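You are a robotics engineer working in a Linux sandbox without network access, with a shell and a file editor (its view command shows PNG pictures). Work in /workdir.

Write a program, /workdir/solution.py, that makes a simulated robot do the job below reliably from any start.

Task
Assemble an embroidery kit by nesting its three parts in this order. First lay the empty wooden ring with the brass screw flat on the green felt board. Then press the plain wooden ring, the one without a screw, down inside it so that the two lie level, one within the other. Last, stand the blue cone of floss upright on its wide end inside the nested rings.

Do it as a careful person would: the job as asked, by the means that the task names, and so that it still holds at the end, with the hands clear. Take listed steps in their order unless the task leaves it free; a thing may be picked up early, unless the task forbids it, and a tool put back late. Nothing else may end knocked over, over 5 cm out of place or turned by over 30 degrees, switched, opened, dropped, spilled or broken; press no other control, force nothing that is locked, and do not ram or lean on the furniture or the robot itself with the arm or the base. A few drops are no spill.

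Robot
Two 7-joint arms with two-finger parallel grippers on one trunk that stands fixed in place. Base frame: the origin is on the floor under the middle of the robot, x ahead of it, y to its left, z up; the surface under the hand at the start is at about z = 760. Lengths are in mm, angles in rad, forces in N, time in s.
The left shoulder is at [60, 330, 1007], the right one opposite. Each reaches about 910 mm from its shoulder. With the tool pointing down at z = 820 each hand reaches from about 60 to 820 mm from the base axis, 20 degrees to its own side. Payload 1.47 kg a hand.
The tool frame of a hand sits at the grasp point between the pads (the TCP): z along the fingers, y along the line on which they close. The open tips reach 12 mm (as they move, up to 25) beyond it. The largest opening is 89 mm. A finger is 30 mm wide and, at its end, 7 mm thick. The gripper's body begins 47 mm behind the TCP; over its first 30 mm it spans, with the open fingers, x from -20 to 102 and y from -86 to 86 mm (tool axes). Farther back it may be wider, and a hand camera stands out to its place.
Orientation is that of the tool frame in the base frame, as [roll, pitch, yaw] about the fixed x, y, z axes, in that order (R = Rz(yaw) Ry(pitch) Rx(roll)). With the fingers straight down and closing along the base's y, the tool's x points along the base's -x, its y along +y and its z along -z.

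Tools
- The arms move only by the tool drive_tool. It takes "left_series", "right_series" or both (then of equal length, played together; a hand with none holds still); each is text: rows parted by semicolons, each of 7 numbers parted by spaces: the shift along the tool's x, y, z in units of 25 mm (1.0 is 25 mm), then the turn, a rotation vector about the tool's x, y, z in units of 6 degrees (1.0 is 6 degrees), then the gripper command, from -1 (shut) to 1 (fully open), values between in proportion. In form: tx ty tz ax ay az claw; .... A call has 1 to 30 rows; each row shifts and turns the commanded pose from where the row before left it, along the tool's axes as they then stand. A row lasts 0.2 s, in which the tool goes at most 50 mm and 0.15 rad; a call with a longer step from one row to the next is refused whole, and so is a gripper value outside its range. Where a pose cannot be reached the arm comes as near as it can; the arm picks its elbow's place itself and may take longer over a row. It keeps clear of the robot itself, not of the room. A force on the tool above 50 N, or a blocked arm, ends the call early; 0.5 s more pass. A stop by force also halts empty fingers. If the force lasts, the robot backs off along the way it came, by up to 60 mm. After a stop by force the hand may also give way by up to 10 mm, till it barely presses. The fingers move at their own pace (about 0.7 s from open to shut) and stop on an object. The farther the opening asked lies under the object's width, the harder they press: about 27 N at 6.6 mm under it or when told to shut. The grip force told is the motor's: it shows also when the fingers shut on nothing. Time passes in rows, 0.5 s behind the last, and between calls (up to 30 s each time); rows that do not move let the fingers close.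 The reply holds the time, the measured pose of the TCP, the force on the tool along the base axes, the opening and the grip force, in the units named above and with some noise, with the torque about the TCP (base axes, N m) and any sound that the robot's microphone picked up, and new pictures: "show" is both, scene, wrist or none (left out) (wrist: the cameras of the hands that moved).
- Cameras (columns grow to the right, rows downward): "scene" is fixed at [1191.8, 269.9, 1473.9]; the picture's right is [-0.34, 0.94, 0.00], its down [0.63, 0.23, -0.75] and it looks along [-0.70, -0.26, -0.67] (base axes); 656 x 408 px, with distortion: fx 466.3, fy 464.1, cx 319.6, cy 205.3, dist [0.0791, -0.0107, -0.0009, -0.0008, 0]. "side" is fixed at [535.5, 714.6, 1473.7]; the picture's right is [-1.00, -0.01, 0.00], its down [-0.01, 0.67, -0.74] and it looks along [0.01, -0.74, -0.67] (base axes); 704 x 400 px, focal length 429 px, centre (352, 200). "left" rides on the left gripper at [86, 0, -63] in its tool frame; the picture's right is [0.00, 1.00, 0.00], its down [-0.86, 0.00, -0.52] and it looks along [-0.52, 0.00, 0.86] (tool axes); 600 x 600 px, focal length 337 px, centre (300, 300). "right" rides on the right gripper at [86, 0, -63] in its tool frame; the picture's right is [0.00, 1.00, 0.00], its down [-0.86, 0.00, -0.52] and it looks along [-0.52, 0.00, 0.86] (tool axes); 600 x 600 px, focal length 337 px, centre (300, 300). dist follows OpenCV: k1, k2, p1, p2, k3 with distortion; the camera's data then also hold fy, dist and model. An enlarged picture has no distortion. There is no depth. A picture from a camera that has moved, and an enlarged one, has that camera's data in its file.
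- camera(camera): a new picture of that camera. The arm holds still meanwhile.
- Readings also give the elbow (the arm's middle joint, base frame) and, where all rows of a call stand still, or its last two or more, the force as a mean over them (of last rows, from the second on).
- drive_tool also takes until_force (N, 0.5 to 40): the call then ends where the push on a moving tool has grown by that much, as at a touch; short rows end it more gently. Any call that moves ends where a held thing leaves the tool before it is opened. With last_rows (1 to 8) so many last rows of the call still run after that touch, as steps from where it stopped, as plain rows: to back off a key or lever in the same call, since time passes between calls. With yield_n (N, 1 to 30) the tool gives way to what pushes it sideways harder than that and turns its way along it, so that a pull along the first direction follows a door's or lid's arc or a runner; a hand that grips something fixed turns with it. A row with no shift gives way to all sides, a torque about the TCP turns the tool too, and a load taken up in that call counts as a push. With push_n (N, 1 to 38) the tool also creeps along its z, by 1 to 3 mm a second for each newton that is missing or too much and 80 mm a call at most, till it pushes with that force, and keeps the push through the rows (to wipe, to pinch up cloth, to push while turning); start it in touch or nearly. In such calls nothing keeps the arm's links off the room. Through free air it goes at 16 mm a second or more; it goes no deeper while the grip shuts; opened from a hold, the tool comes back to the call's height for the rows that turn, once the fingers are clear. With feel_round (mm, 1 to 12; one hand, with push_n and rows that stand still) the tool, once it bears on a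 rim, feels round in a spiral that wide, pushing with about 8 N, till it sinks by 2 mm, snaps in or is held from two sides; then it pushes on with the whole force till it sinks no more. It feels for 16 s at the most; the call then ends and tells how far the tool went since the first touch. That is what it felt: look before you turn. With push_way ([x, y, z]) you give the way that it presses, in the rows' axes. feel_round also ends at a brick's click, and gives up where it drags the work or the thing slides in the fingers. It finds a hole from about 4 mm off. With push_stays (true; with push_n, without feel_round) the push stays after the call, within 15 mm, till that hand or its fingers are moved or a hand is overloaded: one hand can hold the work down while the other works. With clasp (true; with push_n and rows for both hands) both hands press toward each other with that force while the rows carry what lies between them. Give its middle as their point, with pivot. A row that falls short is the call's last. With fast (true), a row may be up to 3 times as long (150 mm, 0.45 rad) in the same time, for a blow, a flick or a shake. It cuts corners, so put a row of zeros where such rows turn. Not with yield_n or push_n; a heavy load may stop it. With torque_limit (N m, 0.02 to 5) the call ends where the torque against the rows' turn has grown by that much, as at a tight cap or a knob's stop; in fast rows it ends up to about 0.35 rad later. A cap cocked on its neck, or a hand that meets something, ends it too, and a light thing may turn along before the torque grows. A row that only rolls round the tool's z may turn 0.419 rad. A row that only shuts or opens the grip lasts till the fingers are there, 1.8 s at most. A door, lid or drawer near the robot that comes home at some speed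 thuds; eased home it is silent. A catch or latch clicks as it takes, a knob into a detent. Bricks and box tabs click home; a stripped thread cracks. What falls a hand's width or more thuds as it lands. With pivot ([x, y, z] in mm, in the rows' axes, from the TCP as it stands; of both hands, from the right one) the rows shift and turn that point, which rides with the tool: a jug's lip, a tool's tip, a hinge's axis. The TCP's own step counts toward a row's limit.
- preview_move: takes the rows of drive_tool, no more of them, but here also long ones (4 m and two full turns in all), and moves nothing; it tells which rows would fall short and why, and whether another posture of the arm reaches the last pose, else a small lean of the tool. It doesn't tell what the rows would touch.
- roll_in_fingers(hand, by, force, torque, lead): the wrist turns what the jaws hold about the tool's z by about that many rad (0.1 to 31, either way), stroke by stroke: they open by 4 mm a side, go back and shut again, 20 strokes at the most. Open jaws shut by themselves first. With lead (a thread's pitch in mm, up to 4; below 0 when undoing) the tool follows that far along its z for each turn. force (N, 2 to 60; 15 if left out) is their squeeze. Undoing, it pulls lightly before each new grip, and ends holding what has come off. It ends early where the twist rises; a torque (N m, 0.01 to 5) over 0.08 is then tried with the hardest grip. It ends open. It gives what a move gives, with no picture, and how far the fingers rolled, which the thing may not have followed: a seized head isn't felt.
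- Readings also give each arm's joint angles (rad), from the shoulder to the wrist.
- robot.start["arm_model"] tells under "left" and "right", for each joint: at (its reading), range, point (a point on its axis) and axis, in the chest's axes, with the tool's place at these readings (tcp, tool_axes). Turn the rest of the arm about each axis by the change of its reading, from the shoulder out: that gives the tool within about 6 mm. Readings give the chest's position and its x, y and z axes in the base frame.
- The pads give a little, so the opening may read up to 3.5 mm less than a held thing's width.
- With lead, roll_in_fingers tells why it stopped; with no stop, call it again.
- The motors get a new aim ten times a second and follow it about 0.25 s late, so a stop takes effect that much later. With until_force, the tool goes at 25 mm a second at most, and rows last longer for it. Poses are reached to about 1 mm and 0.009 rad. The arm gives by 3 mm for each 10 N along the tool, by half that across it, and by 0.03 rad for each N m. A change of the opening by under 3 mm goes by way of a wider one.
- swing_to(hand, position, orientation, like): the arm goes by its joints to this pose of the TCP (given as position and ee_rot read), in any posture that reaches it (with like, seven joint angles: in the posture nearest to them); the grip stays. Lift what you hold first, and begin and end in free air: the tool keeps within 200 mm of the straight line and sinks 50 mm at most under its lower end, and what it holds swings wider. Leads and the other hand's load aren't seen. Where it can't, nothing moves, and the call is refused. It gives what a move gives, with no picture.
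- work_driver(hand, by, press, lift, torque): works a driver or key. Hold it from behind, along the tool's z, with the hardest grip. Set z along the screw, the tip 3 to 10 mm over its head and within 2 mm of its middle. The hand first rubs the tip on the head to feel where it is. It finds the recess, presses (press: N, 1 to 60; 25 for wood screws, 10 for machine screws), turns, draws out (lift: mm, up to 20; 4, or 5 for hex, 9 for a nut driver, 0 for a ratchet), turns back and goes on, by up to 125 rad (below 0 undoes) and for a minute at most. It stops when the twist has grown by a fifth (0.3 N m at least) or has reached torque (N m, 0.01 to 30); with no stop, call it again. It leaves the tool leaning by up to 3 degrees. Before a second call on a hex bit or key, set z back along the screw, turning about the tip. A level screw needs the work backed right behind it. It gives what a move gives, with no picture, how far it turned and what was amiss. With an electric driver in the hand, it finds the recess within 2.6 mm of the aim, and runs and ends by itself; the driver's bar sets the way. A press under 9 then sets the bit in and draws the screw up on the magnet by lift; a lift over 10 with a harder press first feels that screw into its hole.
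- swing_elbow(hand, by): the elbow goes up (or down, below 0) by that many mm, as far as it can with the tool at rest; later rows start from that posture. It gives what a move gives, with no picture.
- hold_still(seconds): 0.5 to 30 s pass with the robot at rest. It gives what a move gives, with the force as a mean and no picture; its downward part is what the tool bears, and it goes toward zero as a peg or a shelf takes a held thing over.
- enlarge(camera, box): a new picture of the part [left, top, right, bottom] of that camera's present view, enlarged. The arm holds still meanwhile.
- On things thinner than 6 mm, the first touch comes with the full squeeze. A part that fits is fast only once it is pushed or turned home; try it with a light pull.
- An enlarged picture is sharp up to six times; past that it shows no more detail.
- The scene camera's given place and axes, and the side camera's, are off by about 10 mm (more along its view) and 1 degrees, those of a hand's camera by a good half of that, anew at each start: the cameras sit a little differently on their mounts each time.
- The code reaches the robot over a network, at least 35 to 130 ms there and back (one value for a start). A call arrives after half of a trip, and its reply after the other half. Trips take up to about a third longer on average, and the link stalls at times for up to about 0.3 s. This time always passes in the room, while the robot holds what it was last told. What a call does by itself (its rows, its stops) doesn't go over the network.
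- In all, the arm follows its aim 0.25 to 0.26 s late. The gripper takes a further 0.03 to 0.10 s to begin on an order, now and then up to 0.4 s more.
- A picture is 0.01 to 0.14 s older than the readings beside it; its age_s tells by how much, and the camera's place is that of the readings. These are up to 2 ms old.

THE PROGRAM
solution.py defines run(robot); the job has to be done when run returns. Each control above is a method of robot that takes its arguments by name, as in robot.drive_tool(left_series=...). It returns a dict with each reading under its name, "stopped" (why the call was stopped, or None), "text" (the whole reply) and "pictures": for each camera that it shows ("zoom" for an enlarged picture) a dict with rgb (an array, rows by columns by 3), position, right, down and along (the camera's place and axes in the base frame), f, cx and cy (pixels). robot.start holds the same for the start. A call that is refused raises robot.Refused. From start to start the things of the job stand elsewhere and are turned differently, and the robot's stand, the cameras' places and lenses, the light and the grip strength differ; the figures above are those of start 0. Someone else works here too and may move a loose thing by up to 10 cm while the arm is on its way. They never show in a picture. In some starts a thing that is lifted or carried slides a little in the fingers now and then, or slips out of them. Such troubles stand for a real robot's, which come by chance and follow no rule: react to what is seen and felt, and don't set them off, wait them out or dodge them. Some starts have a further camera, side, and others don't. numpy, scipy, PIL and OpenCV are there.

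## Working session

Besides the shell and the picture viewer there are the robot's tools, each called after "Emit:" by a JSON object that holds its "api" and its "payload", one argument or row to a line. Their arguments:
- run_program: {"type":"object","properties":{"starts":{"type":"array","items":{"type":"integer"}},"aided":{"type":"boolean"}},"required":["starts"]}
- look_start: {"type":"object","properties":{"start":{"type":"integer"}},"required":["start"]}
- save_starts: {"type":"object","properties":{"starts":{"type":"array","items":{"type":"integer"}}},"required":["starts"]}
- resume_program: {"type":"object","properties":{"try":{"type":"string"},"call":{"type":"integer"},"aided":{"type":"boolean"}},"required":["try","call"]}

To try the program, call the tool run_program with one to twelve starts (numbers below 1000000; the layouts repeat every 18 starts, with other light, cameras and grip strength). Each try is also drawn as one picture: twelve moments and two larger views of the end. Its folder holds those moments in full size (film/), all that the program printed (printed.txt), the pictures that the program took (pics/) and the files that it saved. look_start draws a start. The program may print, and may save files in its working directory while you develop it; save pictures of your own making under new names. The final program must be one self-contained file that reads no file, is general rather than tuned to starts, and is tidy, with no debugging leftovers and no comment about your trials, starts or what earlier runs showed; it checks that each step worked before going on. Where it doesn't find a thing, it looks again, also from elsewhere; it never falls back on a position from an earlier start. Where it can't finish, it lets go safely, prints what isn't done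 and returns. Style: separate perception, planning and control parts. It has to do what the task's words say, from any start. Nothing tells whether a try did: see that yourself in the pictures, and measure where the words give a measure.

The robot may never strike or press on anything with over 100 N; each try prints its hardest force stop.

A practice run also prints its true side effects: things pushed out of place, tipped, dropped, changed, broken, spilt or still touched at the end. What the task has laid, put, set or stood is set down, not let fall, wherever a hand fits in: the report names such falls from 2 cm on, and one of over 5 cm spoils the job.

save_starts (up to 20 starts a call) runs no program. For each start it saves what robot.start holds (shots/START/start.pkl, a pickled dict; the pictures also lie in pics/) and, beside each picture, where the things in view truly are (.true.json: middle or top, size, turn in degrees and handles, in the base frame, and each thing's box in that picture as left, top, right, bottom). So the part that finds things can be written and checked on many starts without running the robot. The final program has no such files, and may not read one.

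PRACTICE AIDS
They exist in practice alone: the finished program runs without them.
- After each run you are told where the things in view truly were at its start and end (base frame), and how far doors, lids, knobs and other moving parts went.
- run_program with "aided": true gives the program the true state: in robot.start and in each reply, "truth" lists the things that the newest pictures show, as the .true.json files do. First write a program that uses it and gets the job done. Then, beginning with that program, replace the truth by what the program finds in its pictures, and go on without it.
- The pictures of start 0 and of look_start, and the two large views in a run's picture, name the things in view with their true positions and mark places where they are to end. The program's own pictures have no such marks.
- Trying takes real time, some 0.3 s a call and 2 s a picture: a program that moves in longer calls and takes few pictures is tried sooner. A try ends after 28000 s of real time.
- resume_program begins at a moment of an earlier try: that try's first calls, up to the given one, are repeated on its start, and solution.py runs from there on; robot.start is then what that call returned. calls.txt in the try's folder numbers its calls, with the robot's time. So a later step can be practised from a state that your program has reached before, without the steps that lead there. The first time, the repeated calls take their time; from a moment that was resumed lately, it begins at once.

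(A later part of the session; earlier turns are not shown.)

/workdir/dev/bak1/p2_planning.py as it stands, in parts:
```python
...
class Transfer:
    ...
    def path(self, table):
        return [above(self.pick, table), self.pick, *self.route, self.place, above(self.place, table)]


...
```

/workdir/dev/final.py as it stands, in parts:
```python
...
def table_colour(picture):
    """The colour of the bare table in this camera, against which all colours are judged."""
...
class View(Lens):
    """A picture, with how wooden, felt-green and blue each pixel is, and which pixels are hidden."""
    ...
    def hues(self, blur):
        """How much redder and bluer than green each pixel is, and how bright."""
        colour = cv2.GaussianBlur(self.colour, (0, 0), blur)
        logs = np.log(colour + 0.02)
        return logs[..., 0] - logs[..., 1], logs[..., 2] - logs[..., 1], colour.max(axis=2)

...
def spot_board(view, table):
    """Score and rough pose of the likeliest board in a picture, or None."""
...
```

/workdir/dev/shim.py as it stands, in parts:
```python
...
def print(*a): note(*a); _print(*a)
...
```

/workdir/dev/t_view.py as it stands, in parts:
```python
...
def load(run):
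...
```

Emit:
{"api": "run_program", "payload": {
  "starts": [300,301,302,303,304,305,306,307,308]
}}

```text
start 300: the program ran to its end; ended at 257 s after 135 calls; force stops 0; side effects: none; picture: runs/027_start300/film.png
truly, at the start (base frame, mm): outer hoop ring middle [594.0, 168.0, 765.0], turned -99.0 degrees; felt bead board middle [510.0, -58.0, 764.0], turned 9.0 degrees; inner hoop ring middle [435.0, -528.0, 765.0], turned 91.0 degrees; outer ring top [595.0, 203.0, 760.0], turned -99.0 degrees; floss cone middle [706.0, 297.0, 808.0], turned 93.0 degrees; outer ring half middle [602.0, 246.0, 765.0], turned to 0.0 degrees (shut 0.0, open 3.0); outer ring screw middle [668.0, 184.0, 765.0], turned to 0.0 degrees (shut 0.0, open 2880.0); linen cloth middle [786.0, 84.0, 764.0]
truly, at the end (base frame, mm): outer hoop ring middle [566.0, -160.0, 773.0], turned -117.0 degrees; felt bead board middle [577.0, -126.0, 764.0], turned 8.0 degrees; inner hoop ring middle [577.0, -126.0, 773.0], turned 95.0 degrees; outer ring top [577.0, -126.0, 768.0], turned -117.0 degrees; floss cone middle [579.0, -127.0, 816.0], turned 75.0 degrees
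truly, parts that move: outer ring half turns from 0 (shut) to 3 (open) degrees: 0 at the start, 0 to 0 on the way, 0 at the end; outer ring screw turns from 0 (shut) to 2880 (open) degrees: 0 at the start, 0 to 0 on the way, 0 at the end; hoop thumb screw turns from -360 (shut) to 360 (open) degrees: -0 at the start, -0 to -0 on the way, -0 at the end; practice hoop screw turns from -360 (shut) to 0 (open) degrees: 0 at the start, 0 to 0 on the way, 0 at the end; winder chuck turns from 0 (shut) to 360 (open) degrees: 0 at the start, 0 to 0 on the way, 0 at the end
The kit is assembled.

start 301: the program ran to its end; ended at 235 s after 120 calls; force stops 0; side effects: none; picture: runs/027_start301/film.png
truly, at the start (base frame, mm): outer hoop ring middle [577.0, 394.0, 765.0], turned 66.0 degrees; felt bead board middle [523.0, 87.0, 764.0], turned 50.0 degrees; inner hoop ring middle [496.0, -158.0, 765.0], turned -34.0 degrees; outer ring top [567.0, 360.0, 760.0], turned 66.0 degrees; floss cone middle [774.0, 432.0, 808.0], turned -31.0 degrees; outer ring screw middle [502.0, 397.0, 765.0], turned to 0.0 degrees (shut 0.0, open 2880.0); outer ring half middle [549.0, 320.0, 765.0], turned to 0.0 degrees (shut 0.0, open 3.0); practice hoop middle [790.0, -248.0, 765.0], turned -70.0 degrees
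truly, at the end (base frame, mm): outer hoop ring middle [532.0, 122.0, 773.0], turned 68.0 degrees; felt bead board middle [523.0, 87.0, 764.0], turned 50.0 degrees; inner hoop ring middle [523.0, 88.0, 773.0], turned -37.0 degrees; outer ring top [524.0, 88.0, 768.0], turned 68.0 degrees; floss cone middle [526.0, 89.0, 816.0], turned -51.0 degrees
truly, parts that move: outer ring screw turns from 0 (shut) to 2880 (open) degrees: 0 at the start, 0 to 0 on the way, 0 at the end; outer ring half turns from 0 (shut) to 3 (open) degrees: 0 at the start, 0 to 0 on the way, 0 at the end; hoop thumb screw turns from -360 (shut) to 360 (open) degrees: -0 at the start, -0 to -0 on the way, -0 at the end; practice hoop screw turns from -360 (shut) to 0 (open) degrees: 0 at the start, 0 to 0 on the way, 0 at the end
The kit is assembled.

start 302: the program ran to its end; ended at 393 s after 206 calls; force stops 0; side effects: none; picture: runs/027_start302/film.png
truly, at the start (base frame, mm): outer hoop ring middle [471.0, 42.0, 765.0], turned -67.0 degrees; felt bead board middle [620.0, -120.0, 764.0], turned -90.0 degrees; inner hoop ring middle [508.0, -483.0, 765.0], turned 154.0 degrees; outer ring top [453.0, 72.0, 760.0], turned -67.0 degrees; floss cone middle [753.0, 250.0, 808.0], turned -45.0 degrees; outer ring half middle [436.0, 112.0, 765.0], turned to 0.0 degrees (shut 0.0, open 3.0); outer ring screw middle [525.0, 95.0, 765.0], turned to 0.0 degrees (shut 0.0, open 2880.0); practice hoop middle [740.0, -348.0, 765.0], turned -70.0 degrees; floss cone middle [715.0, -520.0, 824.0], turned -90.0 degrees; practice hoop screw middle [817.0, -327.0, 765.0], turned to 0.0 degrees (shut -360.0, open 0.0); empty spool middle [830.0, -505.0, 780.0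], turned -90.0 degrees; floss bobbin middle [900.0, -350.0, 763.0], turned -65.0 degrees; winder chuck middle [715.0, -630.0, 806.0], turned to 0.0 degrees (shut 0.0, open 360.0); empty spool middle [815.0, -550.0, 780.0], turned -90.0 degrees; floss bobbin middle [905.0, -405.0, 763.0], turned -105.0 degrees; linen cloth middle [786.0, 84.0, 764.0]
truly, at the end (base frame, mm): outer hoop ring middle [577.0, -184.0, 773.0], turned -73.0 degrees; felt bead board middle [562.0, -154.0, 764.0], turned -92.0 degrees; inner hoop ring middle [561.0, -152.0, 773.0], turned 146.0 degrees; outer ring top [562.0, -152.0, 768.0], turned -73.0 degrees; floss cone middle [563.0, -154.0, 816.0], turned -58.0 degrees
truly, parts that move: outer ring half turns from 0 (shut) to 3 (open) degrees: 0 at the start, 0 to 0 on the way, 0 at the end; outer ring screw turns from 0 (shut) to 2880 (open) degrees: 0 at the start, 0 to 0 on the way, 0 at the end; practice hoop screw turns from -360 (shut) to 0 (open) degrees: 0 at the start, 0 to 0 on the way, 0 at the end; winder chuck turns from 0 (shut) to 360 (open) degrees: 0 at the start, 0 to 0 on the way, 0 at the end; hoop thumb screw turns from -360 (shut) to 360 (open) degrees: -0 at the start, -0 to -0 on the way, -0 at the end; winder crank turns from 0 (shut) to 360 (open) degrees: 0 at the start, 0 to 0 on the way, 0 at the end
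Setback: the plain ring has left the fingers
Setback: the plain ring has left the fingers
Setback: the plain ring is not where the fingers should hold it
The kit is assembled.

start 303: the program ran to its end; ended at 3881 s after 1754 calls; force stops 0; side effects: none; picture: runs/027_start303/film.png
truly, at the start (base frame, mm): outer hoop ring middle [517.0, 260.0, 765.0], turned 43.0 degrees; felt bead board middle [534.0, -57.0, 764.0], turned -141.0 degrees; inner hoop ring middle [495.0, -306.0, 765.0], turned -133.0 degrees; outer ring top [495.0, 233.0, 760.0], turned 43.0 degrees; floss cone middle [860.0, 395.0, 808.0], turned 143.0 degrees; outer ring screw middle [449.0, 292.0, 765.0], turned to 0.0 degrees (shut 0.0, open 2880.0); outer ring half middle [464.0, 203.0, 765.0], turned to 0.0 degrees (shut 0.0, open 3.0)
truly, at the end (base frame, mm): outer hoop ring middle [605.0, -100.0, 773.0], turned 37.0 degrees; felt bead board middle [580.0, -126.0, 764.0], turned -141.0 degrees; inner hoop ring middle [579.0, -125.0, 773.0], turned -138.0 degrees; outer ring top [580.0, -125.0, 768.0], turned 37.0 degrees; floss cone middle [860.0, 395.0, 808.0], turned 143.0 degrees
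truly, parts that move: outer ring screw turns from 0 (shut) to 2880 (open) degrees: 0 at the start, 0 to 0 on the way, 0 at the end; outer ring half turns from 0 (shut) to 3 (open) degrees: 0 at the start, 0 to 0 on the way, 0 at the end; hoop thumb screw turns from -360 (shut) to 360 (open) degrees: -0 at the start, -0 to -0 on the way, -0 at the end; winder chuck turns from 0 (shut) to 360 (open) degrees: 0 at the start, 0 to 0 on the way, 0 at the end; winder crank turns from 0 (shut) to 360 (open) degrees: 0 at the start, 0 to 0 on the way, 0 at the end; iron heat dial turns from 0 (shut) to 270 (open) degrees: 0 at the start, 0 to 0 on the way, 0 at the end; practice hoop screw turns from -360 (shut) to 0 (open) degrees: 0 at the start, 0 to 0 on the way, 0 at the end; press ram slides from -1 (shut) to 31 (open) mm: 0 at the start, 0 to 0 on the way, 0 at the end
Setback: the felt board is not to be seen
Setback: the felt board is not to be seen
Setback: the felt board is not to be seen
Setback: the felt board is not to be seen
Setback: the felt board is not to be seen
Setback: the felt board is not to be seen
Setback: the felt board is not to be seen
Setback: the felt board is not to be seen
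Setback: the felt board is not to be seen
Setback: the felt board is not to be seen
Setback: the felt board is not to be seen
Setback: the felt board is not to be seen
Setback: the felt board is not to be seen
Setback: the felt board is not to be seen
Setback: the felt board is not to be seen
Setback: the felt board is not to be seen
Setback: the felt board is not to be seen
Setback: the felt board is not to be seen
Setback: the felt board is not to be seen
Setback: the felt board is not to be seen
Setback: the felt board is not to be seen
Setback: the felt board is not to be seen
Setback: the felt board is not to be seen
Setback: the felt board is not to be seen
Setback: the felt board is not to be seen
Setback: the felt board is not to be seen
Setback: the felt board is not to be seen
Setback: the felt board is not to be seen
Setback: the felt board is not to be seen
Setback: the felt board is not to be seen
Setback: the felt board is not to be seen
Setback: the felt board is not to be seen
Setback: the felt board is not to be seen
Not done: lay the ring with the screw on the board; put the plain ring inside it; press the plain ring level; stand the cone inside the rings

start 304: the program ran to its end; ended at 229 s after 120 calls; force stops 0; side effects: none; picture: runs/027_start304/film.png
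truly, at the start (base frame, mm): outer hoop ring middle [633.0, 168.0, 765.0], turned -75.0 degrees; felt bead board middle [548.0, 7.0, 764.0], turned -92.0 degrees; inner hoop ring middle [493.0, -386.0, 765.0], turned -17.0 degrees; outer ring top [619.0, 201.0, 760.0], turned -75.0 degrees; floss cone middle [780.0, 401.0, 808.0], turned -112.0 degrees; outer ring half middle [607.0, 243.0, 765.0], turned to 0.0 degrees (shut 0.0, open 3.0); outer ring screw middle [693.0, 214.0, 765.0], turned to 0.0 degrees (shut 0.0, open 2880.0)
truly, at the end (base frame, mm): outer hoop ring middle [563.0, -25.0, 773.0], turned -73.0 degrees; felt bead board middle [548.0, 7.0, 764.0], turned -92.0 degrees; inner hoop ring middle [547.0, 7.0, 773.0], turned -19.0 degrees; outer ring top [549.0, 7.0, 768.0], turned -73.0 degrees; floss cone middle [550.0, 5.0, 816.0], turned -119.0 degrees
truly, parts that move: outer ring half turns from 0 (shut) to 3 (open) degrees: 0 at the start, 0 to 0 on the way, 0 at the end; outer ring screw turns from 0 (shut) to 2880 (open) degrees: 0 at the start, 0 to 0 on the way, 0 at the end; hoop thumb screw turns from -360 (shut) to 360 (open) degrees: -0 at the start, -0 to -0 on the way, -0 at the end; winder chuck turns from 0 (shut) to 360 (open) degrees: 0 at the start, 0 to 0 on the way, 0 at the end; winder crank turns from 0 (shut) to 360 (open) degrees: 0 at the start, 0 to 0 on the way, 0 at the end
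The kit is assembled.

start 305: the program ran to its end; ended at 283 s after 147 calls; force stops 0; side effects: none; picture: runs/027_start305/film.png
truly, at the start (base frame, mm): outer hoop ring middle [510.0, 217.0, 765.0], turned -89.0 degrees; felt bead board middle [504.0, -51.0, 764.0], turned 93.0 degrees; inner hoop ring middle [440.0, -381.0, 765.0], turned -76.0 degrees; outer ring top [504.0, 252.0, 760.0], turned -89.0 degrees; floss cone middle [579.0, 338.0, 808.0], turned -31.0 degrees; outer ring half middle [503.0, 295.0, 765.0], turned to 0.0 degrees (shut 0.0, open 3.0); outer ring screw middle [579.0, 247.0, 765.0], turned to 0.0 degrees (shut 0.0, open 2880.0); practice hoop middle [690.0, -298.0, 765.0], turned -70.0 degrees; practice hoop screw middle [767.0, -277.0, 765.0], turned to 0.0 degrees (shut -360.0, open 0.0); tiger embroidery hoop middle [764.0, 102.0, 767.0], turned -90.0 degrees; linen cloth middle [736.0, 134.0, 764.0]
truly, at the end (base frame, mm): outer hoop ring middle [511.0, -85.0, 773.0], turned -86.0 degrees; felt bead board middle [504.0, -51.0, 764.0], turned 93.0 degrees; inner hoop ring middle [504.0, -50.0, 773.0], turned -83.0 degrees; outer ring top [504.0, -51.0, 768.0], turned -86.0 degrees; floss cone middle [504.0, -50.0, 816.0], turned -35.0 degrees; winder crank middle [634.0, -680.0, 823.0], turned to 0.0 degrees (shut 0.0, open 360.0); winder chuck middle [665.0, -580.0, 806.0], turned to 0.0 degrees (shut 0.0, open 360.0); floss cone middle [665.0, -470.0, 824.0], turned -90.0 degrees
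truly, parts that move: outer ring half turns from 0 (shut) to 3 (open) degrees: 0 at the start, 0 to 0 on the way, 0 at the end; outer ring screw turns from 0 (shut) to 2880 (open) degrees: 0 at the start, 0 to 0 on the way, 0 at the end; practice hoop screw turns from -360 (shut) to 0 (open) degrees: 0 at the start, 0 to 0 on the way, 0 at the end; winder crank turns from 0 (shut) to 360 (open) degrees: 0 at the start, 0 to 0 on the way, 0 at the end; winder chuck turns from 0 (shut) to 360 (open) degrees: 0 at the start, 0 to 0 on the way, 0 at the end; hoop thumb screw turns from -360 (shut) to 360 (open) degrees: -0 at the start, -0 to -0 on the way, -0 at the end
Setback: the plain ring has left the fingers
The kit is assembled.

start 306: the program ran to its end; ended at 229 s after 120 calls; force stops 0; side effects: none; picture: runs/027_start306/film.png
truly, at the start (base frame, mm): outer hoop ring middle [548.0, 253.0, 765.0], turned -90.0 degrees; felt bead board middle [566.0, 9.0, 764.0], turned 16.0 degrees; inner hoop ring middle [503.0, -310.0, 765.0], turned -10.0 degrees; outer ring top [543.0, 288.0, 760.0], turned -90.0 degrees; floss cone middle [775.0, 360.0, 808.0], turned 7.0 degrees; outer ring half middle [543.0, 331.0, 765.0], turned to 0.0 degrees (shut 0.0, open 3.0); outer ring screw middle [618.0, 281.0, 765.0], turned to 0.0 degrees (shut 0.0, open 2880.0); practice hoop middle [790.0, -248.0, 765.0], turned -70.0 degrees
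truly, at the end (base frame, mm): outer hoop ring middle [567.0, -27.0, 773.0], turned -96.0 degrees; felt bead board middle [566.0, 9.0, 764.0], turned 16.0 degrees; inner hoop ring middle [565.0, 8.0, 773.0], turned -13.0 degrees; outer ring top [566.0, 9.0, 768.0], turned -96.0 degrees; floss cone middle [565.0, 8.0, 816.0], turned -1.0 degrees
truly, parts that move: outer ring half turns from 0 (shut) to 3 (open) degrees: 0 at the start, 0 to 0 on the way, 0 at the end; outer ring screw turns from 0 (shut) to 2880 (open) degrees: 0 at the start, 0 to 0 on the way, 0 at the end; practice hoop screw turns from -360 (shut) to 0 (open) degrees: 0 at the start, 0 to 0 on the way, 0 at the end; hoop thumb screw turns from -360 (shut) to 360 (open) degrees: -0 at the start, -0 to -0 on the way, -0 at the end; winder chuck turns from 0 (shut) to 360 (open) degrees: 0 at the start, 0 to 0 on the way, 0 at the end; winder crank turns from 0 (shut) to 360 (open) degrees: 0 at the start, 0 to 0 on the way, 0 at the end
The kit is assembled.

start 307: the program ran to its end; ended at 231 s after 121 calls; force stops 0; side effects: none; picture: runs/027_start307/film.png
truly, at the start (base frame, mm): outer hoop ring middle [538.0, 441.0, 765.0], turned 51.0 degrees; felt bead board middle [464.0, -28.0, 764.0], turned -20.0 degrees; inner hoop ring middle [448.0, -283.0, 765.0], turned 31.0 degrees; outer ring top [520.0, 411.0, 760.0], turned 51.0 degrees; floss cone middle [726.0, 358.0, 808.0], turned -149.0 degrees; outer ring half middle [493.0, 377.0, 765.0], turned to 0.0 degrees (shut 0.0, open 3.0); outer ring screw middle [466.0, 463.0, 765.0], turned to 0.0 degrees (shut 0.0, open 2880.0); practice hoop middle [740.0, -248.0, 765.0], turned -70.0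 degrees
truly, at the end (base frame, mm): outer hoop ring middle [480.0, 4.0, 773.0], turned 57.0 degrees; felt bead board middle [464.0, -28.0, 764.0], turned -20.0 degrees; inner hoop ring middle [464.0, -28.0, 773.0], turned 61.0 degrees; outer ring top [465.0, -28.0, 768.0], turned 57.0 degrees; floss cone middle [465.0, -30.0, 816.0], turned -152.0 degrees
truly, parts that move: outer ring half turns from 0 (shut) to 3 (open) degrees: 0 at the start, 0 to 0 on the way, 0 at the end; outer ring screw turns from 0 (shut) to 2880 (open) degrees: 0 at the start, 0 to 0 on the way, 0 at the end; winder crank turns from 0 (shut) to 360 (open) degrees: 0 at the start, 0 to 0 on the way, 0 at the end; hoop thumb screw turns from -360 (shut) to 360 (open) degrees: -0 at the start, -0 to -0 on the way, -0 at the end
The kit is assembled.

start 308: the program ran to its end; ended at 276 s after 141 calls; force stops 0; side effects: none; picture: runs/027_start308/film.png
truly, at the start (base frame, mm): outer hoop ring middle [425.0, 249.0, 765.0], turned -94.0 degrees; felt bead board middle [425.0, 13.0, 764.0], turned 151.0 degrees; inner hoop ring middle [447.0, -338.0, 765.0], turned -23.0 degrees; outer ring top [423.0, 284.0, 760.0], turned -94.0 degrees; floss cone middle [610.0, 376.0, 808.0], turned 92.0 degrees; outer ring half middle [426.0, 327.0, 765.0], turned to 0.0 degrees (shut 0.0, open 3.0); outer ring screw middle [497.0, 271.0, 765.0], turned to 0.0 degrees (shut 0.0, open 2880.0); practice hoop middle [690.0, -248.0, 765.0], turned -70.0 degrees; tiger embroidery hoop middle [764.0, 152.0, 767.0], turned -90.0 degrees; linen cloth middle [736.0, 184.0, 764.0]; practice hoop screw middle [767.0, -227.0, 765.0], turned to 0.0 degrees (shut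 -360.0, open 0.0); hoop thumb screw middle [821.0, 176.0, 769.0], turned to -0.0 degrees (shut -360.0, open 360.0); thread offcut middle [875.0, 63.0, 761.0]; butter floss skein middle [792.0, 304.0, 766.0], turned -90.0 degrees
truly, at the end (base frame, mm): outer hoop ring middle [426.0, -20.0, 773.0], turned -95.0 degrees; felt bead board middle [425.0, 13.0, 764.0], turned 151.0 degrees; inner hoop ring middle [424.0, 15.0, 773.0], turned -24.0 degrees; outer ring top [424.0, 15.0, 768.0], turned -95.0 degrees; floss cone middle [424.0, 16.0, 816.0], turned 96.0 degrees; winder chuck middle [665.0, -530.0, 806.0], turned to 0.0 degrees (shut 0.0, open 360.0); floss cone middle [665.0, -420.0, 824.0], turned -90.0 degrees
truly, parts that move: outer ring half turns from 0 (shut) to 3 (open) degrees: 0 at the start, 0 to 0 on the way, 0 at the end; outer ring screw turns from 0 (shut) to 2880 (open) degrees: 0 at the start, 0 to 0 on the way, 0 at the end; practice hoop screw turns from -360 (shut) to 0 (open) degrees: 0 at the start, 0 to 0 on the way, 0 at the end; hoop thumb screw turns from -360 (shut) to 360 (open) degrees: -0 at the start, -0 to -0 on the way, -0 at the end; winder chuck turns from 0 (shut) to 360 (open) degrees: 0 at the start, 0 to 0 on the way, 0 at the end; winder crank turns from 0 (shut) to 360 (open) degrees: 0 at the start, 0 to 0 on the way, 0 at the end
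Setback: the plain ring has left the fingers
The kit is assembled.
```

View /workdir/runs/027_start303/film.png

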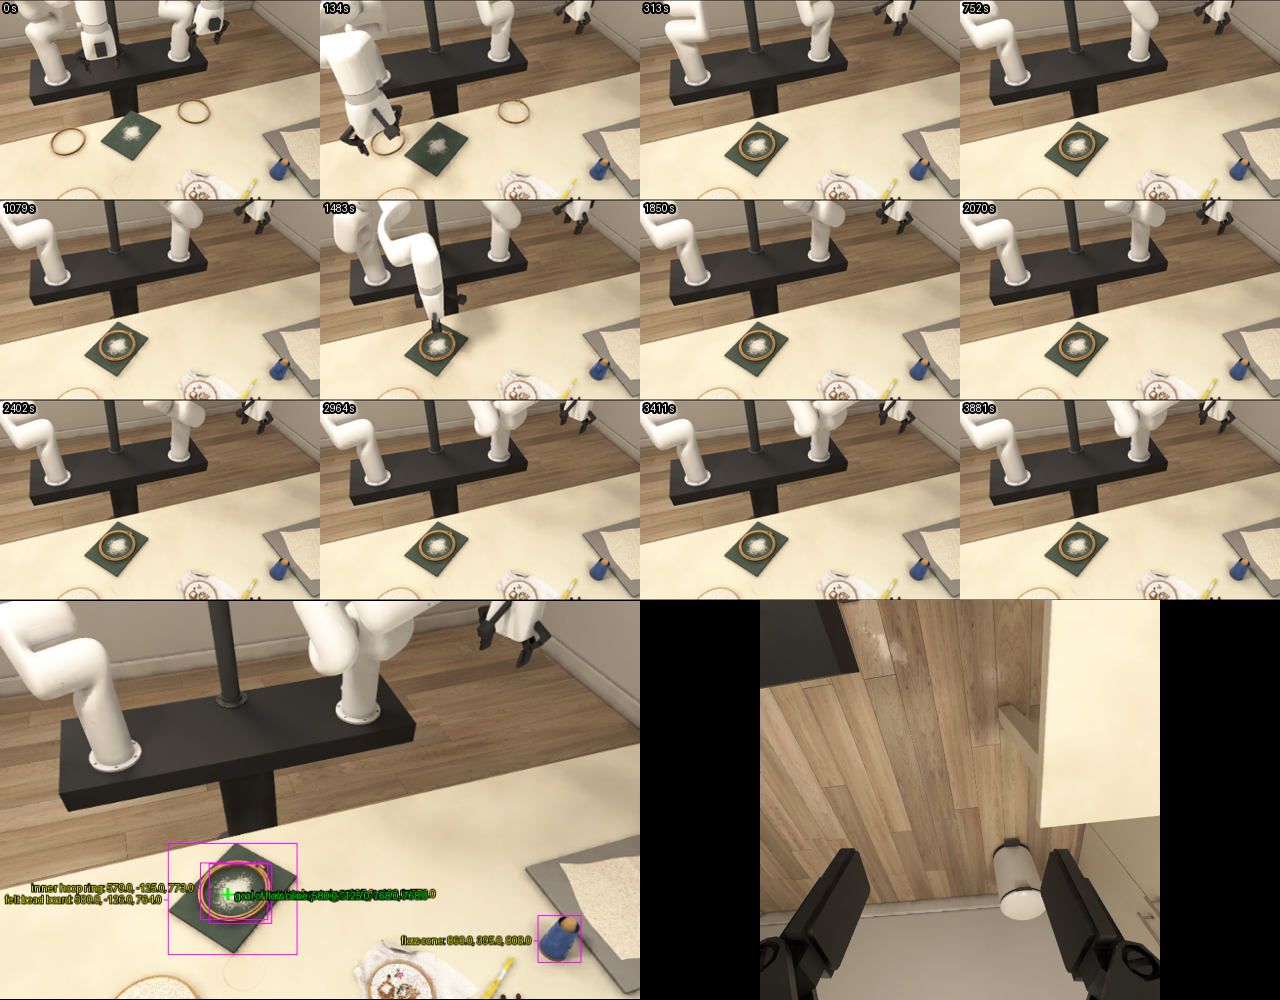

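```bash
cd /workdir; sed -n 1,175p runs/027_start303/calls.txt | awk '{printf "%s:%s:%s  ", $1,$2,substr($4,1,4)} END{print ""}'; ls runs/027_start303/pics | grep png | head -70 | tr '\n' ' '; cat dev/pics.py
```

```text
1:11.1:driv  2:15.0:driv  3:15.1:came  4:15.2:came  5:17.8:prev  6:22.5:driv  7:22.6:came  8:24.1:prev  9:29.5:driv  10:29.5:came  11:33.4:driv  12:36.8:driv  13:39.1:driv  14:39.2:prev  15:42.2:driv  16:42.2:came  17:44.1:prev  18:46.1:driv  19:46.1:came  20:52.0:driv  21:52.2:prev  22:56.9:driv  23:57.0:came  24:63.0:driv  25:63.1:prev  26:67.5:driv  27:67.5:came  28:73.2:driv  29:73.3:prev  30:76.6:driv  31:76.7:came  32:78.0:prev  33:81.0:driv  34:81.0:came  35:84.6:driv  36:84.7:prev  37:88.1:driv  38:88.1:came  39:89.4:prev  40:92.4:driv  41:92.4:came  42:96.2:driv  43:96.3:prev  44:101.1:driv  45:101.2:came  46:107.2:driv  47:107.3:prev  48:111.7:driv  49:111.7:came  50:117.4:driv  51:117.5:prev  52:121.3:driv  53:121.3:came  54:122.7:prev  55:125.5:driv  56:125.5:came  57:130.1:driv  58:130.2:prev  59:134.2:driv  60:134.2:came  61:135.6:prev  62:138.3:driv  63:138.4:came  64:143.0:driv  65:143.1:came  66:143.2:came  67:145.7:came  68:145.9:came  69:148.4:prev  70:152.8:driv  71:152.8:came  72:158.5:driv  73:158.6:prev  74:163.3:driv  75:163.4:came  76:169.4:driv  77:169.5:prev  78:173.8:driv  79:173.9:came  80:175.3:prev  81:181.3:driv  82:181.3:came  83:185.2:driv  84:188.6:driv  85:190.9:driv  86:191.0:prev  87:194.2:driv  88:194.2:came  89:195.7:prev  90:197.4:driv  91:197.5:came  92:203.7:driv  93:203.8:prev  94:209.2:driv  95:209.2:came  96:210.6:prev  97:216.3:driv  98:216.4:came  99:217.8:prev  100:220.6:driv  101:220.6:came  102:222.1:prev  103:226.5:driv  104:226.5:came  105:228.4:prev  106:231.6:driv  107:231.7:came  108:234.0:prev  109:237.2:driv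  110:239.3:driv  111:239.4:came  112:241.3:driv  113:243.4:driv  114:244.6:driv  115:246.8:driv  116:246.8:came  117:248.1:driv  118:252.8:driv  119:252.9:came  120:254.2:driv  121:258.2:driv  122:259.1:driv  123:261.5:driv  124:261.6:prev  125:263.4:driv  126:263.4:came  127:269.5:driv  128:269.6:prev  129:273.0:driv  130:273.1:came  131:274.7:prev  132:278.5:driv  133:280.6:driv  134:280.7:came  135:282.6:driv  136:284.6:driv  137:285.5:driv  138:287.5:driv  139:287.5:came  140:288.8:driv  141:292.3:driv  142:293.4:driv  143:294.6:driv  144:294.7:came  145:296.6:driv  146:297.7:driv  147:299.6:driv  148:300.8:driv  149:301.8:driv  150:304.1:driv  151:304.2:prev  152:306.0:driv  153:306.0:came  154:312.8:driv  155:312.8:came  156:312.9:came  157:315.4:prev  158:319.7:driv  159:319.8:came  160:327.3:driv  161:327.4:prev  162:332.2:driv  163:332.2:came  164:338.3:driv  165:338.4:prev  166:342.8:driv  167:342.8:came  168:350.6:driv  169:350.7:prev  170:354.1:driv  171:354.1:came  172:355.5:prev  173:358.4:driv  174:358.5:came  175:362.2:driv  
000_left.png 000_right.png 000_scene.png 000_side.png 004_scene.png 005_side.png 009_right.png 013_right.png 021_right.png 024_right.png 029_left.png 034_right.png 039_left.png 043_left.png 048_right.png 051_right.png 056_left.png 061_right.png 066_left.png 070_left.png 075_right.png 078_right.png 081_scene.png 082_side.png 083_scene.png 084_side.png 087_right.png 092_left.png 097_right.png 1002_left.png 1006_right.png 1010_right.png 1012_scene.png 1013_side.png 1016_right.png 101_right.png 1020_left.png 1024_right.png 1028_left.png 1031_left.png 1035_right.png 1038_right.png 1042_left.png 1046_right.png 1050_left.png 1053_left.png 1057_right.png 1060_right.png 1063_scene.png 1064_side.png 1067_right.png 1071_left.png 1075_right.png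 1079_left.png 1082_left.png 1086_right.png 1089_right.png 108_right.png 1093_left.png 1097_right.png 1101_left.png 1104_left.png 1108_right.png 1111_right.png 1113_scene.png 1114_side.png 1117_right.png 111_right.png 1121_left.png 1125_right.png import sys,glob,json,numpy as np,cv2
from PIL import Image
ims=[]
for k in sys.argv[2:]:
    f=glob.glob(f'/workdir/runs/{sys.argv[1]}/pics/{int(k):03d}_*.png')[0]
    a=np.array(Image.open(f).convert('RGB'))[:600,:600]; im=np.zeros((600,600,3),np.uint8); im[:a.shape[0],:a.shape[1]]=a
    cv2.putText(im,k,(5,25),0,0.8,(255,0,0),2); ims.append(cv2.resize(im,(480,480),interpolation=cv2.INTER_AREA))
    j=json.load(open(f[:-3]+'json')); print(k,np.round(j['position'],1),np.round(j['along'],2),np.round(j['right'],2))
while len(ims)%3 and len(ims)>3: ims.append(np.zeros_like(ims[0]))
Image.fromarray(np.vstack([np.hstack(ims[i:i+3]) for i in range(0,len(ims),3)])).save('/tmp/sheet.png')
```

```bash
cd /workdir; python3 dev/pics.py 027_start303 9 13 21 24 29 34 39 43 48 51 56 61; ls runs/027_start303/pics | grep png | sort -n | head -80 | tr '\n' ' '
```

```text
9 [ 503.3  114.2 1056. ] [ 0.13 -0.59 -0.8 ] [0.98 0.21 0.  ]
13 [ 554.4  -69.7 1012.2] [-0.21  0.11 -0.97] [-0.48 -0.88 -0.  ]
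21 [647.9  -3.3 969.4] [-0.58 -0.27 -0.77] [ 0.43 -0.91 -0.  ]
24 [ 631.6   -5.7 1079.1] [-0.39 -0.18 -0.9 ] [ 0.44 -0.9  -0.01]
29 [ 464.9 -130.2 1077.7] [ 0.05  0.52 -0.85] [-1.    0.09 -0.  ]
34 [ 650.5  -60.2 1080.4] [-0.37 -0.23 -0.9 ] [ 0.49 -0.87  0.02]
39 [ 470.4  170.1 1078. ] [ 0.03  0.52 -0.85] [-1.    0.07  0.  ]
43 [ 476.4  453.1 1077.1] [ 0.01  0.52 -0.86] [-1.    0.02  0.  ]
48 [ 591.  -230.8 1080.6] [-0.44 -0.28 -0.85] [ 0.53 -0.85  0.  ]
51 [ 589.6 -516.1 1078.4] [-0.45 -0.25 -0.86] [ 0.49 -0.87 -0.  ]
56 [ 574.2  -71.7 1076.2] [ 0.36  0.35 -0.86] [-0.93  0.06 -0.36]
61 [ 658.2  -64.6 1081.3] [-0.37 -0.22 -0.9 ] [ 0.48 -0.88  0.02]
000_left.png 000_right.png 000_scene.png 000_side.png 004_scene.png 005_side.png 009_right.png 013_right.png 021_right.png 024_right.png 029_left.png 034_right.png 039_left.png 043_left.png 048_right.png 051_right.png 056_left.png 061_right.png 066_left.png 070_left.png 075_right.png 078_right.png 081_scene.png 082_side.png 083_scene.png 084_side.png 087_right.png 092_left.png 097_right.png 101_right.png 108_right.png 111_right.png 116_left.png 120_left.png 123_left.png 126_left.png 130_left.png 134_left.png 140_left.png 143_left.png 151_left.png 156_right.png 160_right.png 166_right.png 171_right.png 181_right.png 183_scene.png 184_side.png 187_right.png 192_left.png 196_right.png 201_left.png 204_left.png 208_right.png 212_right.png 216_left.png 220_right.png 225_left.png 228_left.png 232_right.png 236_right.png 238_scene.png 239_side.png 242_right.png 246_left.png 251_right.png 255_left.png 258_left.png 263_right.png 266_right.png 270_left.png 275_right.png 279_left.png 282_left.png 286_right.png 290_right.png 292_scene.png 293_side.png 296_right.png 300_left.png 
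```

View /tmp/sheet.png

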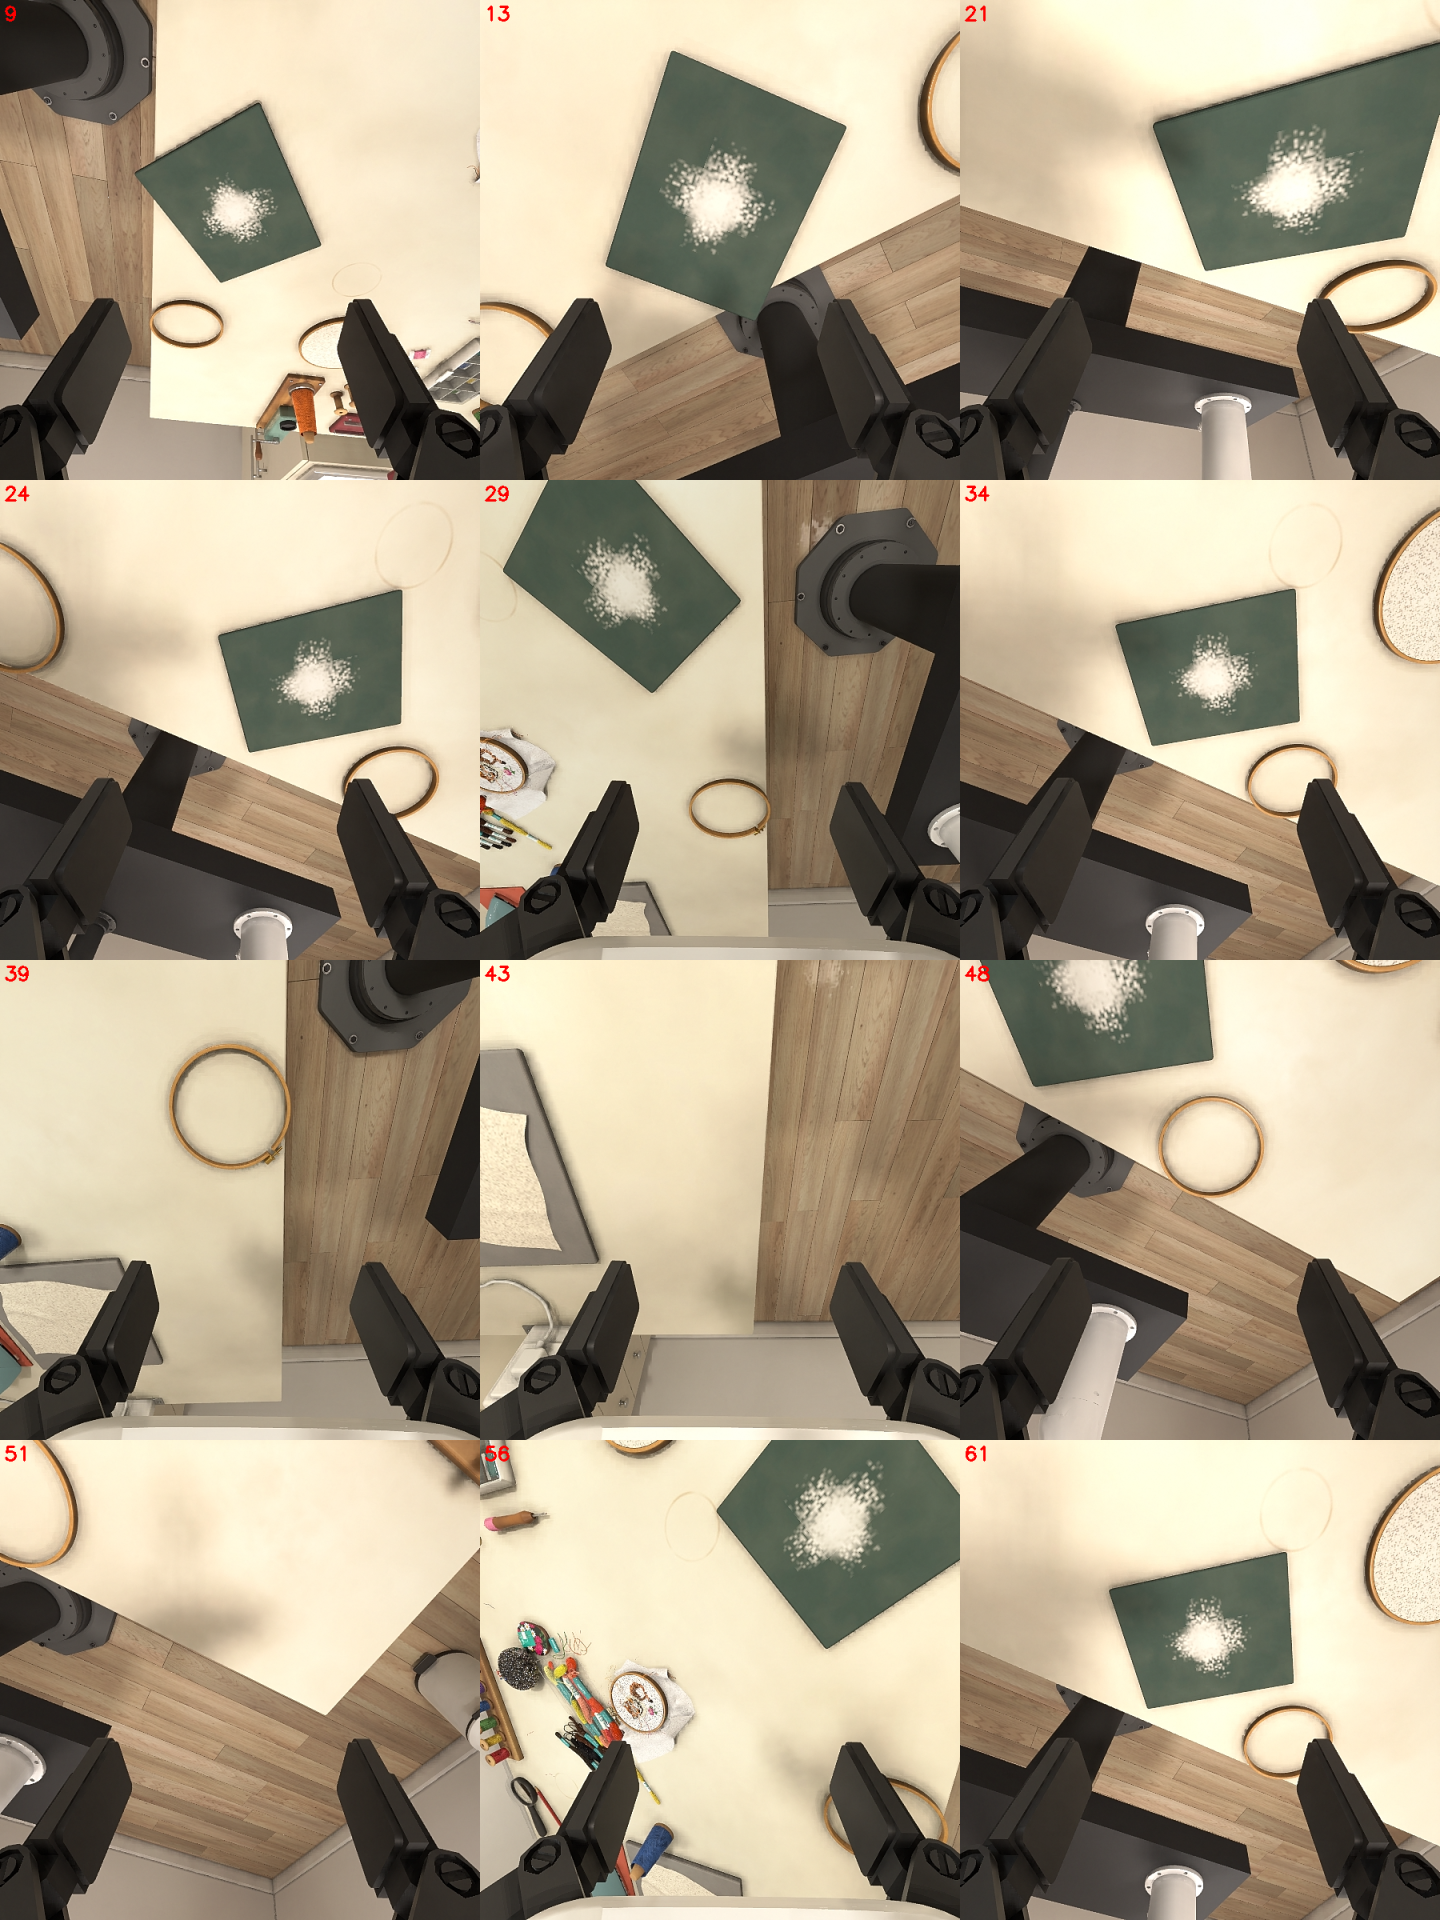

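```bash
cd /workdir/dev; cat t_view.py | head -30; cat > /tmp/t.py <<'EOF'
import sys,glob,json,numpy as np,cv2
sys.path.insert(0,'/workdir/dev')
from PIL import Image
from final import *
np.set_printoptions(precision=3,suppress=True,linewidth=200)
def pic(run,k,cam='*'):
    f=glob.glob(f'/workdir/runs/{run}/pics/{int(k):03d}_{cam}.png')[0]
    j=json.load(open(f[:-3]+'json')); j['rgb']=np.array(Image.open(f).convert('RGB')); return j
R='027_start303'
for cam in ('left','right','scene','side'):
    print(cam, table_colour(pic(R,0,cam)))
w=table_colour(pic(R,0,'right'))
for k,(x,y) in {9:(290,200),13:(280,130),21:(330,200),24:(330,230),34:(250,220)}.items():
    p=pic(R,k); v=View(p,w); red,blue,lit=v.hues(0.6)
    s=np.s_[y-8:y+8,x-8:x+8]
    print(k,p['rgb'][s].reshape(-1,3).mean(0),red[s].mean(),blue[s].mean(),v.cues['felt'][s].mean(), spot_board(v,760.), 'clipped', (p['rgb'][...,0]>=254).mean(), (p['rgb'][...,1]>=254).mean())
EOF
python3 /tmp/t.py
```

```text
import sys; sys.path.insert(0,'/workdir/dev')
import pickle, numpy as np, re
from final import *
np.set_printoptions(precision=2,suppress=True,linewidth=200)
def load(run):
    start,log=pickle.load(open(f'/workdir/runs/{run}/log.pkl','rb'))
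    txt=open(f'/workdir/runs/{run}/notes.txt').read()
    mounts={}
    for k,a,b in re.findall(r'\[(\d+)\] solve_mount \[(.*?)\] \[(.*?)\]',txt):
        mounts[log[int(k)-1][1]['camera']]=np.r_[np.fromstring(a,sep=' '),np.radians(np.fromstring(b,sep=' '))]
    def view(k):
        side,p=list(log[k][2]['pictures'].items())[0]
        v=View(p,table_colour(start['pictures'][side]),mounts[side])
        d=next(r for n,kw,r in log[k::-1] if n=='drive_tool' and side+'_series' in kw)
        v.hide_fingers(measured_pose(d,side),d[side+'_finger_gap'],2.5); return v
    return view,log,txt
left [254. 241. 207.]
right [255. 254. 225.]
scene [240. 227. 196.]
side [242. 227. 195.]
9 [82.574 93.629 79.496] -0.1226133 -0.040142283 0.7801367 (0.341294638475581, array([536.   , -56.   , 760.   ,   0.   ,   0.   ,   0.733])) clipped 0.1905 0.024188888888888888
13 [80.258 92.316 78.613] -0.13575168 -0.03729307 0.92882353 (0.4066570032781093, array([536.   , -56.   , 760.   ,   0.   ,   0.   ,   0.733])) clipped 0.3357888888888889 0.0020472222222222224
21 [ 92.859 104.418  88.715] -0.11539811 -0.039734133 0.691922 (0.37047404380299936, array([ 580.   , -124.   ,  760.   ,    0.   ,    0.   ,    0.733])) clipped 0.2183388888888889 0.140225
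24 [84.945 95.27  81.277] -0.11236234 -0.035638507 0.6545292 (0.34428467103584326, array([ 580.   , -124.   ,  760.   ,    0.   ,    0.   ,    0.733])) clipped 0.16229722222222223 0.0013833333333333334
34 [78.191 87.641 74.398] -0.11112504 -0.04021372 0.63906294 (0.32612326157152954, array([ 580.   , -124.   ,  760.   ,    0.   ,    0.   ,    0.733])) clipped 0.26864166666666667 0.010080555555555556
```

```bash
cd /workdir; ls shots | sort -n | tr '\n' ' '; echo; ls shots/$(ls shots | head -1) shots/$(ls shots | head -1)/pics; cat dev/t_hue.py; cat shots/$(ls shots | head -1)/pics/000_right.true.json | head -c 900; df -h /workdir | tail -1; du -sh runs shots
```

```text
0 1 2 3 4 5 6 7 8 9 10 11 12 13 14 15 16 17 18 19 20 21 22 23 24 25 26 27 28 29 30 31 32 33 34 35 
shots/0:
pics
start.pkl

shots/0/pics:
000_left.json
000_left.png
000_left.true.json
000_right.json
000_right.png
000_right.true.json
000_scene.json
000_scene.png
000_scene.true.json
000_side.json
000_side.png
000_side.true.json
import sys,pickle,glob,json; from final import *
np.set_printoptions(precision=2,suppress=True,linewidth=200)
start,log=pickle.load(open('../runs/007_start0/log.pkl','rb'))
white=table_colour(start['pictures']['left']); print(white)
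v=View(log[24][2]['pictures']['left'],white)
r,b,l=v.hues(1.3)
for y in (200,212,225): print(y);print(r[y,255:350:4]);print(b[y,255:350:4]);print(l[y,255:350:4])
print('mat',r[300,100],b[300,100],l[300,100], 'cloth',r[10,430],b[10,430],l[10,430])
d=pickle.load(open('../runs/005_start1/log.pkl','rb'))
print([(k,x['tag']) for k,x in enumerate(d)], d[0].keys())
# felt hue in hand cameras over saved starts
for s in range(36):
    st=pickle.load(open(f'../shots/{s}/start.pkl','rb'))
    out=[]
    for cam in ('left','right','scene'):
        p=st['pictures'][cam]; v=View(p,table_colour(p)); r,b,l=v.hues(1.3)
        m=cv2.erode((v.cues['felt']>.9).astype(np.uint8),np.ones((7,7)))>0
        out.append((cam,np.percentile(r[m],[50]),np.percentile(b[m],[50,99])) if m.sum()>200 else None)
    print(s,out)
{"time_s": 0.0, "things": [{"name": "outer hoop ring", "centre": [548.0, 253.0, 765.0], "size": [70.0, 149.0, 10.0], "yaw": -90.0, "tilt": 0, "foot_top_z": [760.0, 770.0]}, {"name": "felt bead board", "centre": [566.0, 9.0, 764.0], "size": [160.0, 200.0, 8.0], "yaw": 16.0, "tilt": 0, "foot_top_z": [760.0, 768.0], "box": [282, 224, 499, 392]}, {"name": "inner hoop ring", "centre": [503.0, -310.0, 765.0], "size": [129.0, 129.0, 10.0], "yaw": -10.0, "tilt": 0, "foot_top_z": [760.0, 770.0], "box": [0, 194, 140, 323]}, {"name": "outer ring", "top": [543.0, 288.0, 760.0], "size": [132.0, 132.0], "yaw": -90.0}, {"name": "floss cone", "centre": [775.0, 360.0, 808.0], "size": [48.0, 47.0, 96.0], "yaw": 7.0, "tilt": 0, "foot_top_z": [760.0, 856.0]}, {"name": "outer ring half", "centre": [543.0, 331.0, 765.0], "moves": "turns", "axis": [0.0, 0.0, -1.0], "pivot": [475.0, 288.0, 765.0], "now": 0.0, "/dev/vda        252G  6.7G   75G   9% /
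4.4G	runs
190M	shots
```

Emit:
{"api": "save_starts", "payload": {
  "starts": [1000,1001,1002,1003,1004,1005,1006,1007,1008,1009,1010,1011,1012,1013,1014,1015,1016,1017,1018,303]
}}

```text
shots/1000: start.pkl, pics/000_scene.true.json, pics/000_right.true.json, pics/000_left.true.json, pics/000_side.true.json
shots/1001: start.pkl, pics/000_scene.true.json, pics/000_right.true.json, pics/000_left.true.json, pics/000_side.true.json
shots/1002: start.pkl, pics/000_scene.true.json, pics/000_right.true.json, pics/000_left.true.json, pics/000_side.true.json
shots/1003: start.pkl, pics/000_scene.true.json, pics/000_right.true.json, pics/000_left.true.json, pics/000_side.true.json
shots/1004: start.pkl, pics/000_scene.true.json, pics/000_right.true.json, pics/000_left.true.json, pics/000_side.true.json
shots/1005: start.pkl, pics/000_scene.true.json, pics/000_right.true.json, pics/000_left.true.json, pics/000_side.true.json
shots/1006: start.pkl, pics/000_scene.true.json, pics/000_right.true.json, pics/000_left.true.json, pics/000_side.true.json
shots/1007: start.pkl, pics/000_scene.true.json, pics/000_right.true.json, pics/000_left.true.json, pics/000_side.true.json
shots/1008: start.pkl, pics/000_scene.true.json, pics/000_right.true.json, pics/000_left.true.json, pics/000_side.true.json
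shots/1009: start.pkl, pics/000_scene.true.json, pics/000_right.true.json, pics/000_left.true.json, pics/000_side.true.json
shots/1010: start.pkl, pics/000_scene.true.json, pics/000_right.true.json, pics/000_left.true.json, pics/000_side.true.json
shots/1011: start.pkl, pics/000_scene.true.json, pics/000_right.true.json, pics/000_left.true.json, pics/000_side.true.json
shots/1012: start.pkl, pics/000_scene.true.json, pics/000_right.true.json, pics/000_left.true.json, pics/000_side.true.json
shots/1013: start.pkl, pics/000_scene.true.json, pics/000_right.true.json, pics/000_left.true.json, pics/000_side.true.json
shots/1014: start.pkl, pics/000_scene.true.json, pics/000_right.true.json, pics/000_left.true.json, pics/000_side.true.json
shots/1015: start.pkl, pics/000_scene.true.json, pics/000_right.true.json, pics/000_left.true.json, pics/000_side.true.json
shots/1016: start.pkl, pics/000_scene.true.json, pics/000_right.true.json, pics/000_left.true.json, pics/000_side.true.json
shots/1017: start.pkl, pics/000_scene.true.json, pics/000_right.true.json, pics/000_left.true.json, pics/000_side.true.json
shots/1018: start.pkl, pics/000_scene.true.json, pics/000_right.true.json, pics/000_left.true.json, pics/000_side.true.json
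shots/303: start.pkl, pics/000_scene.true.json, pics/000_right.true.json, pics/000_left.true.json, pics/000_side.true.json
```

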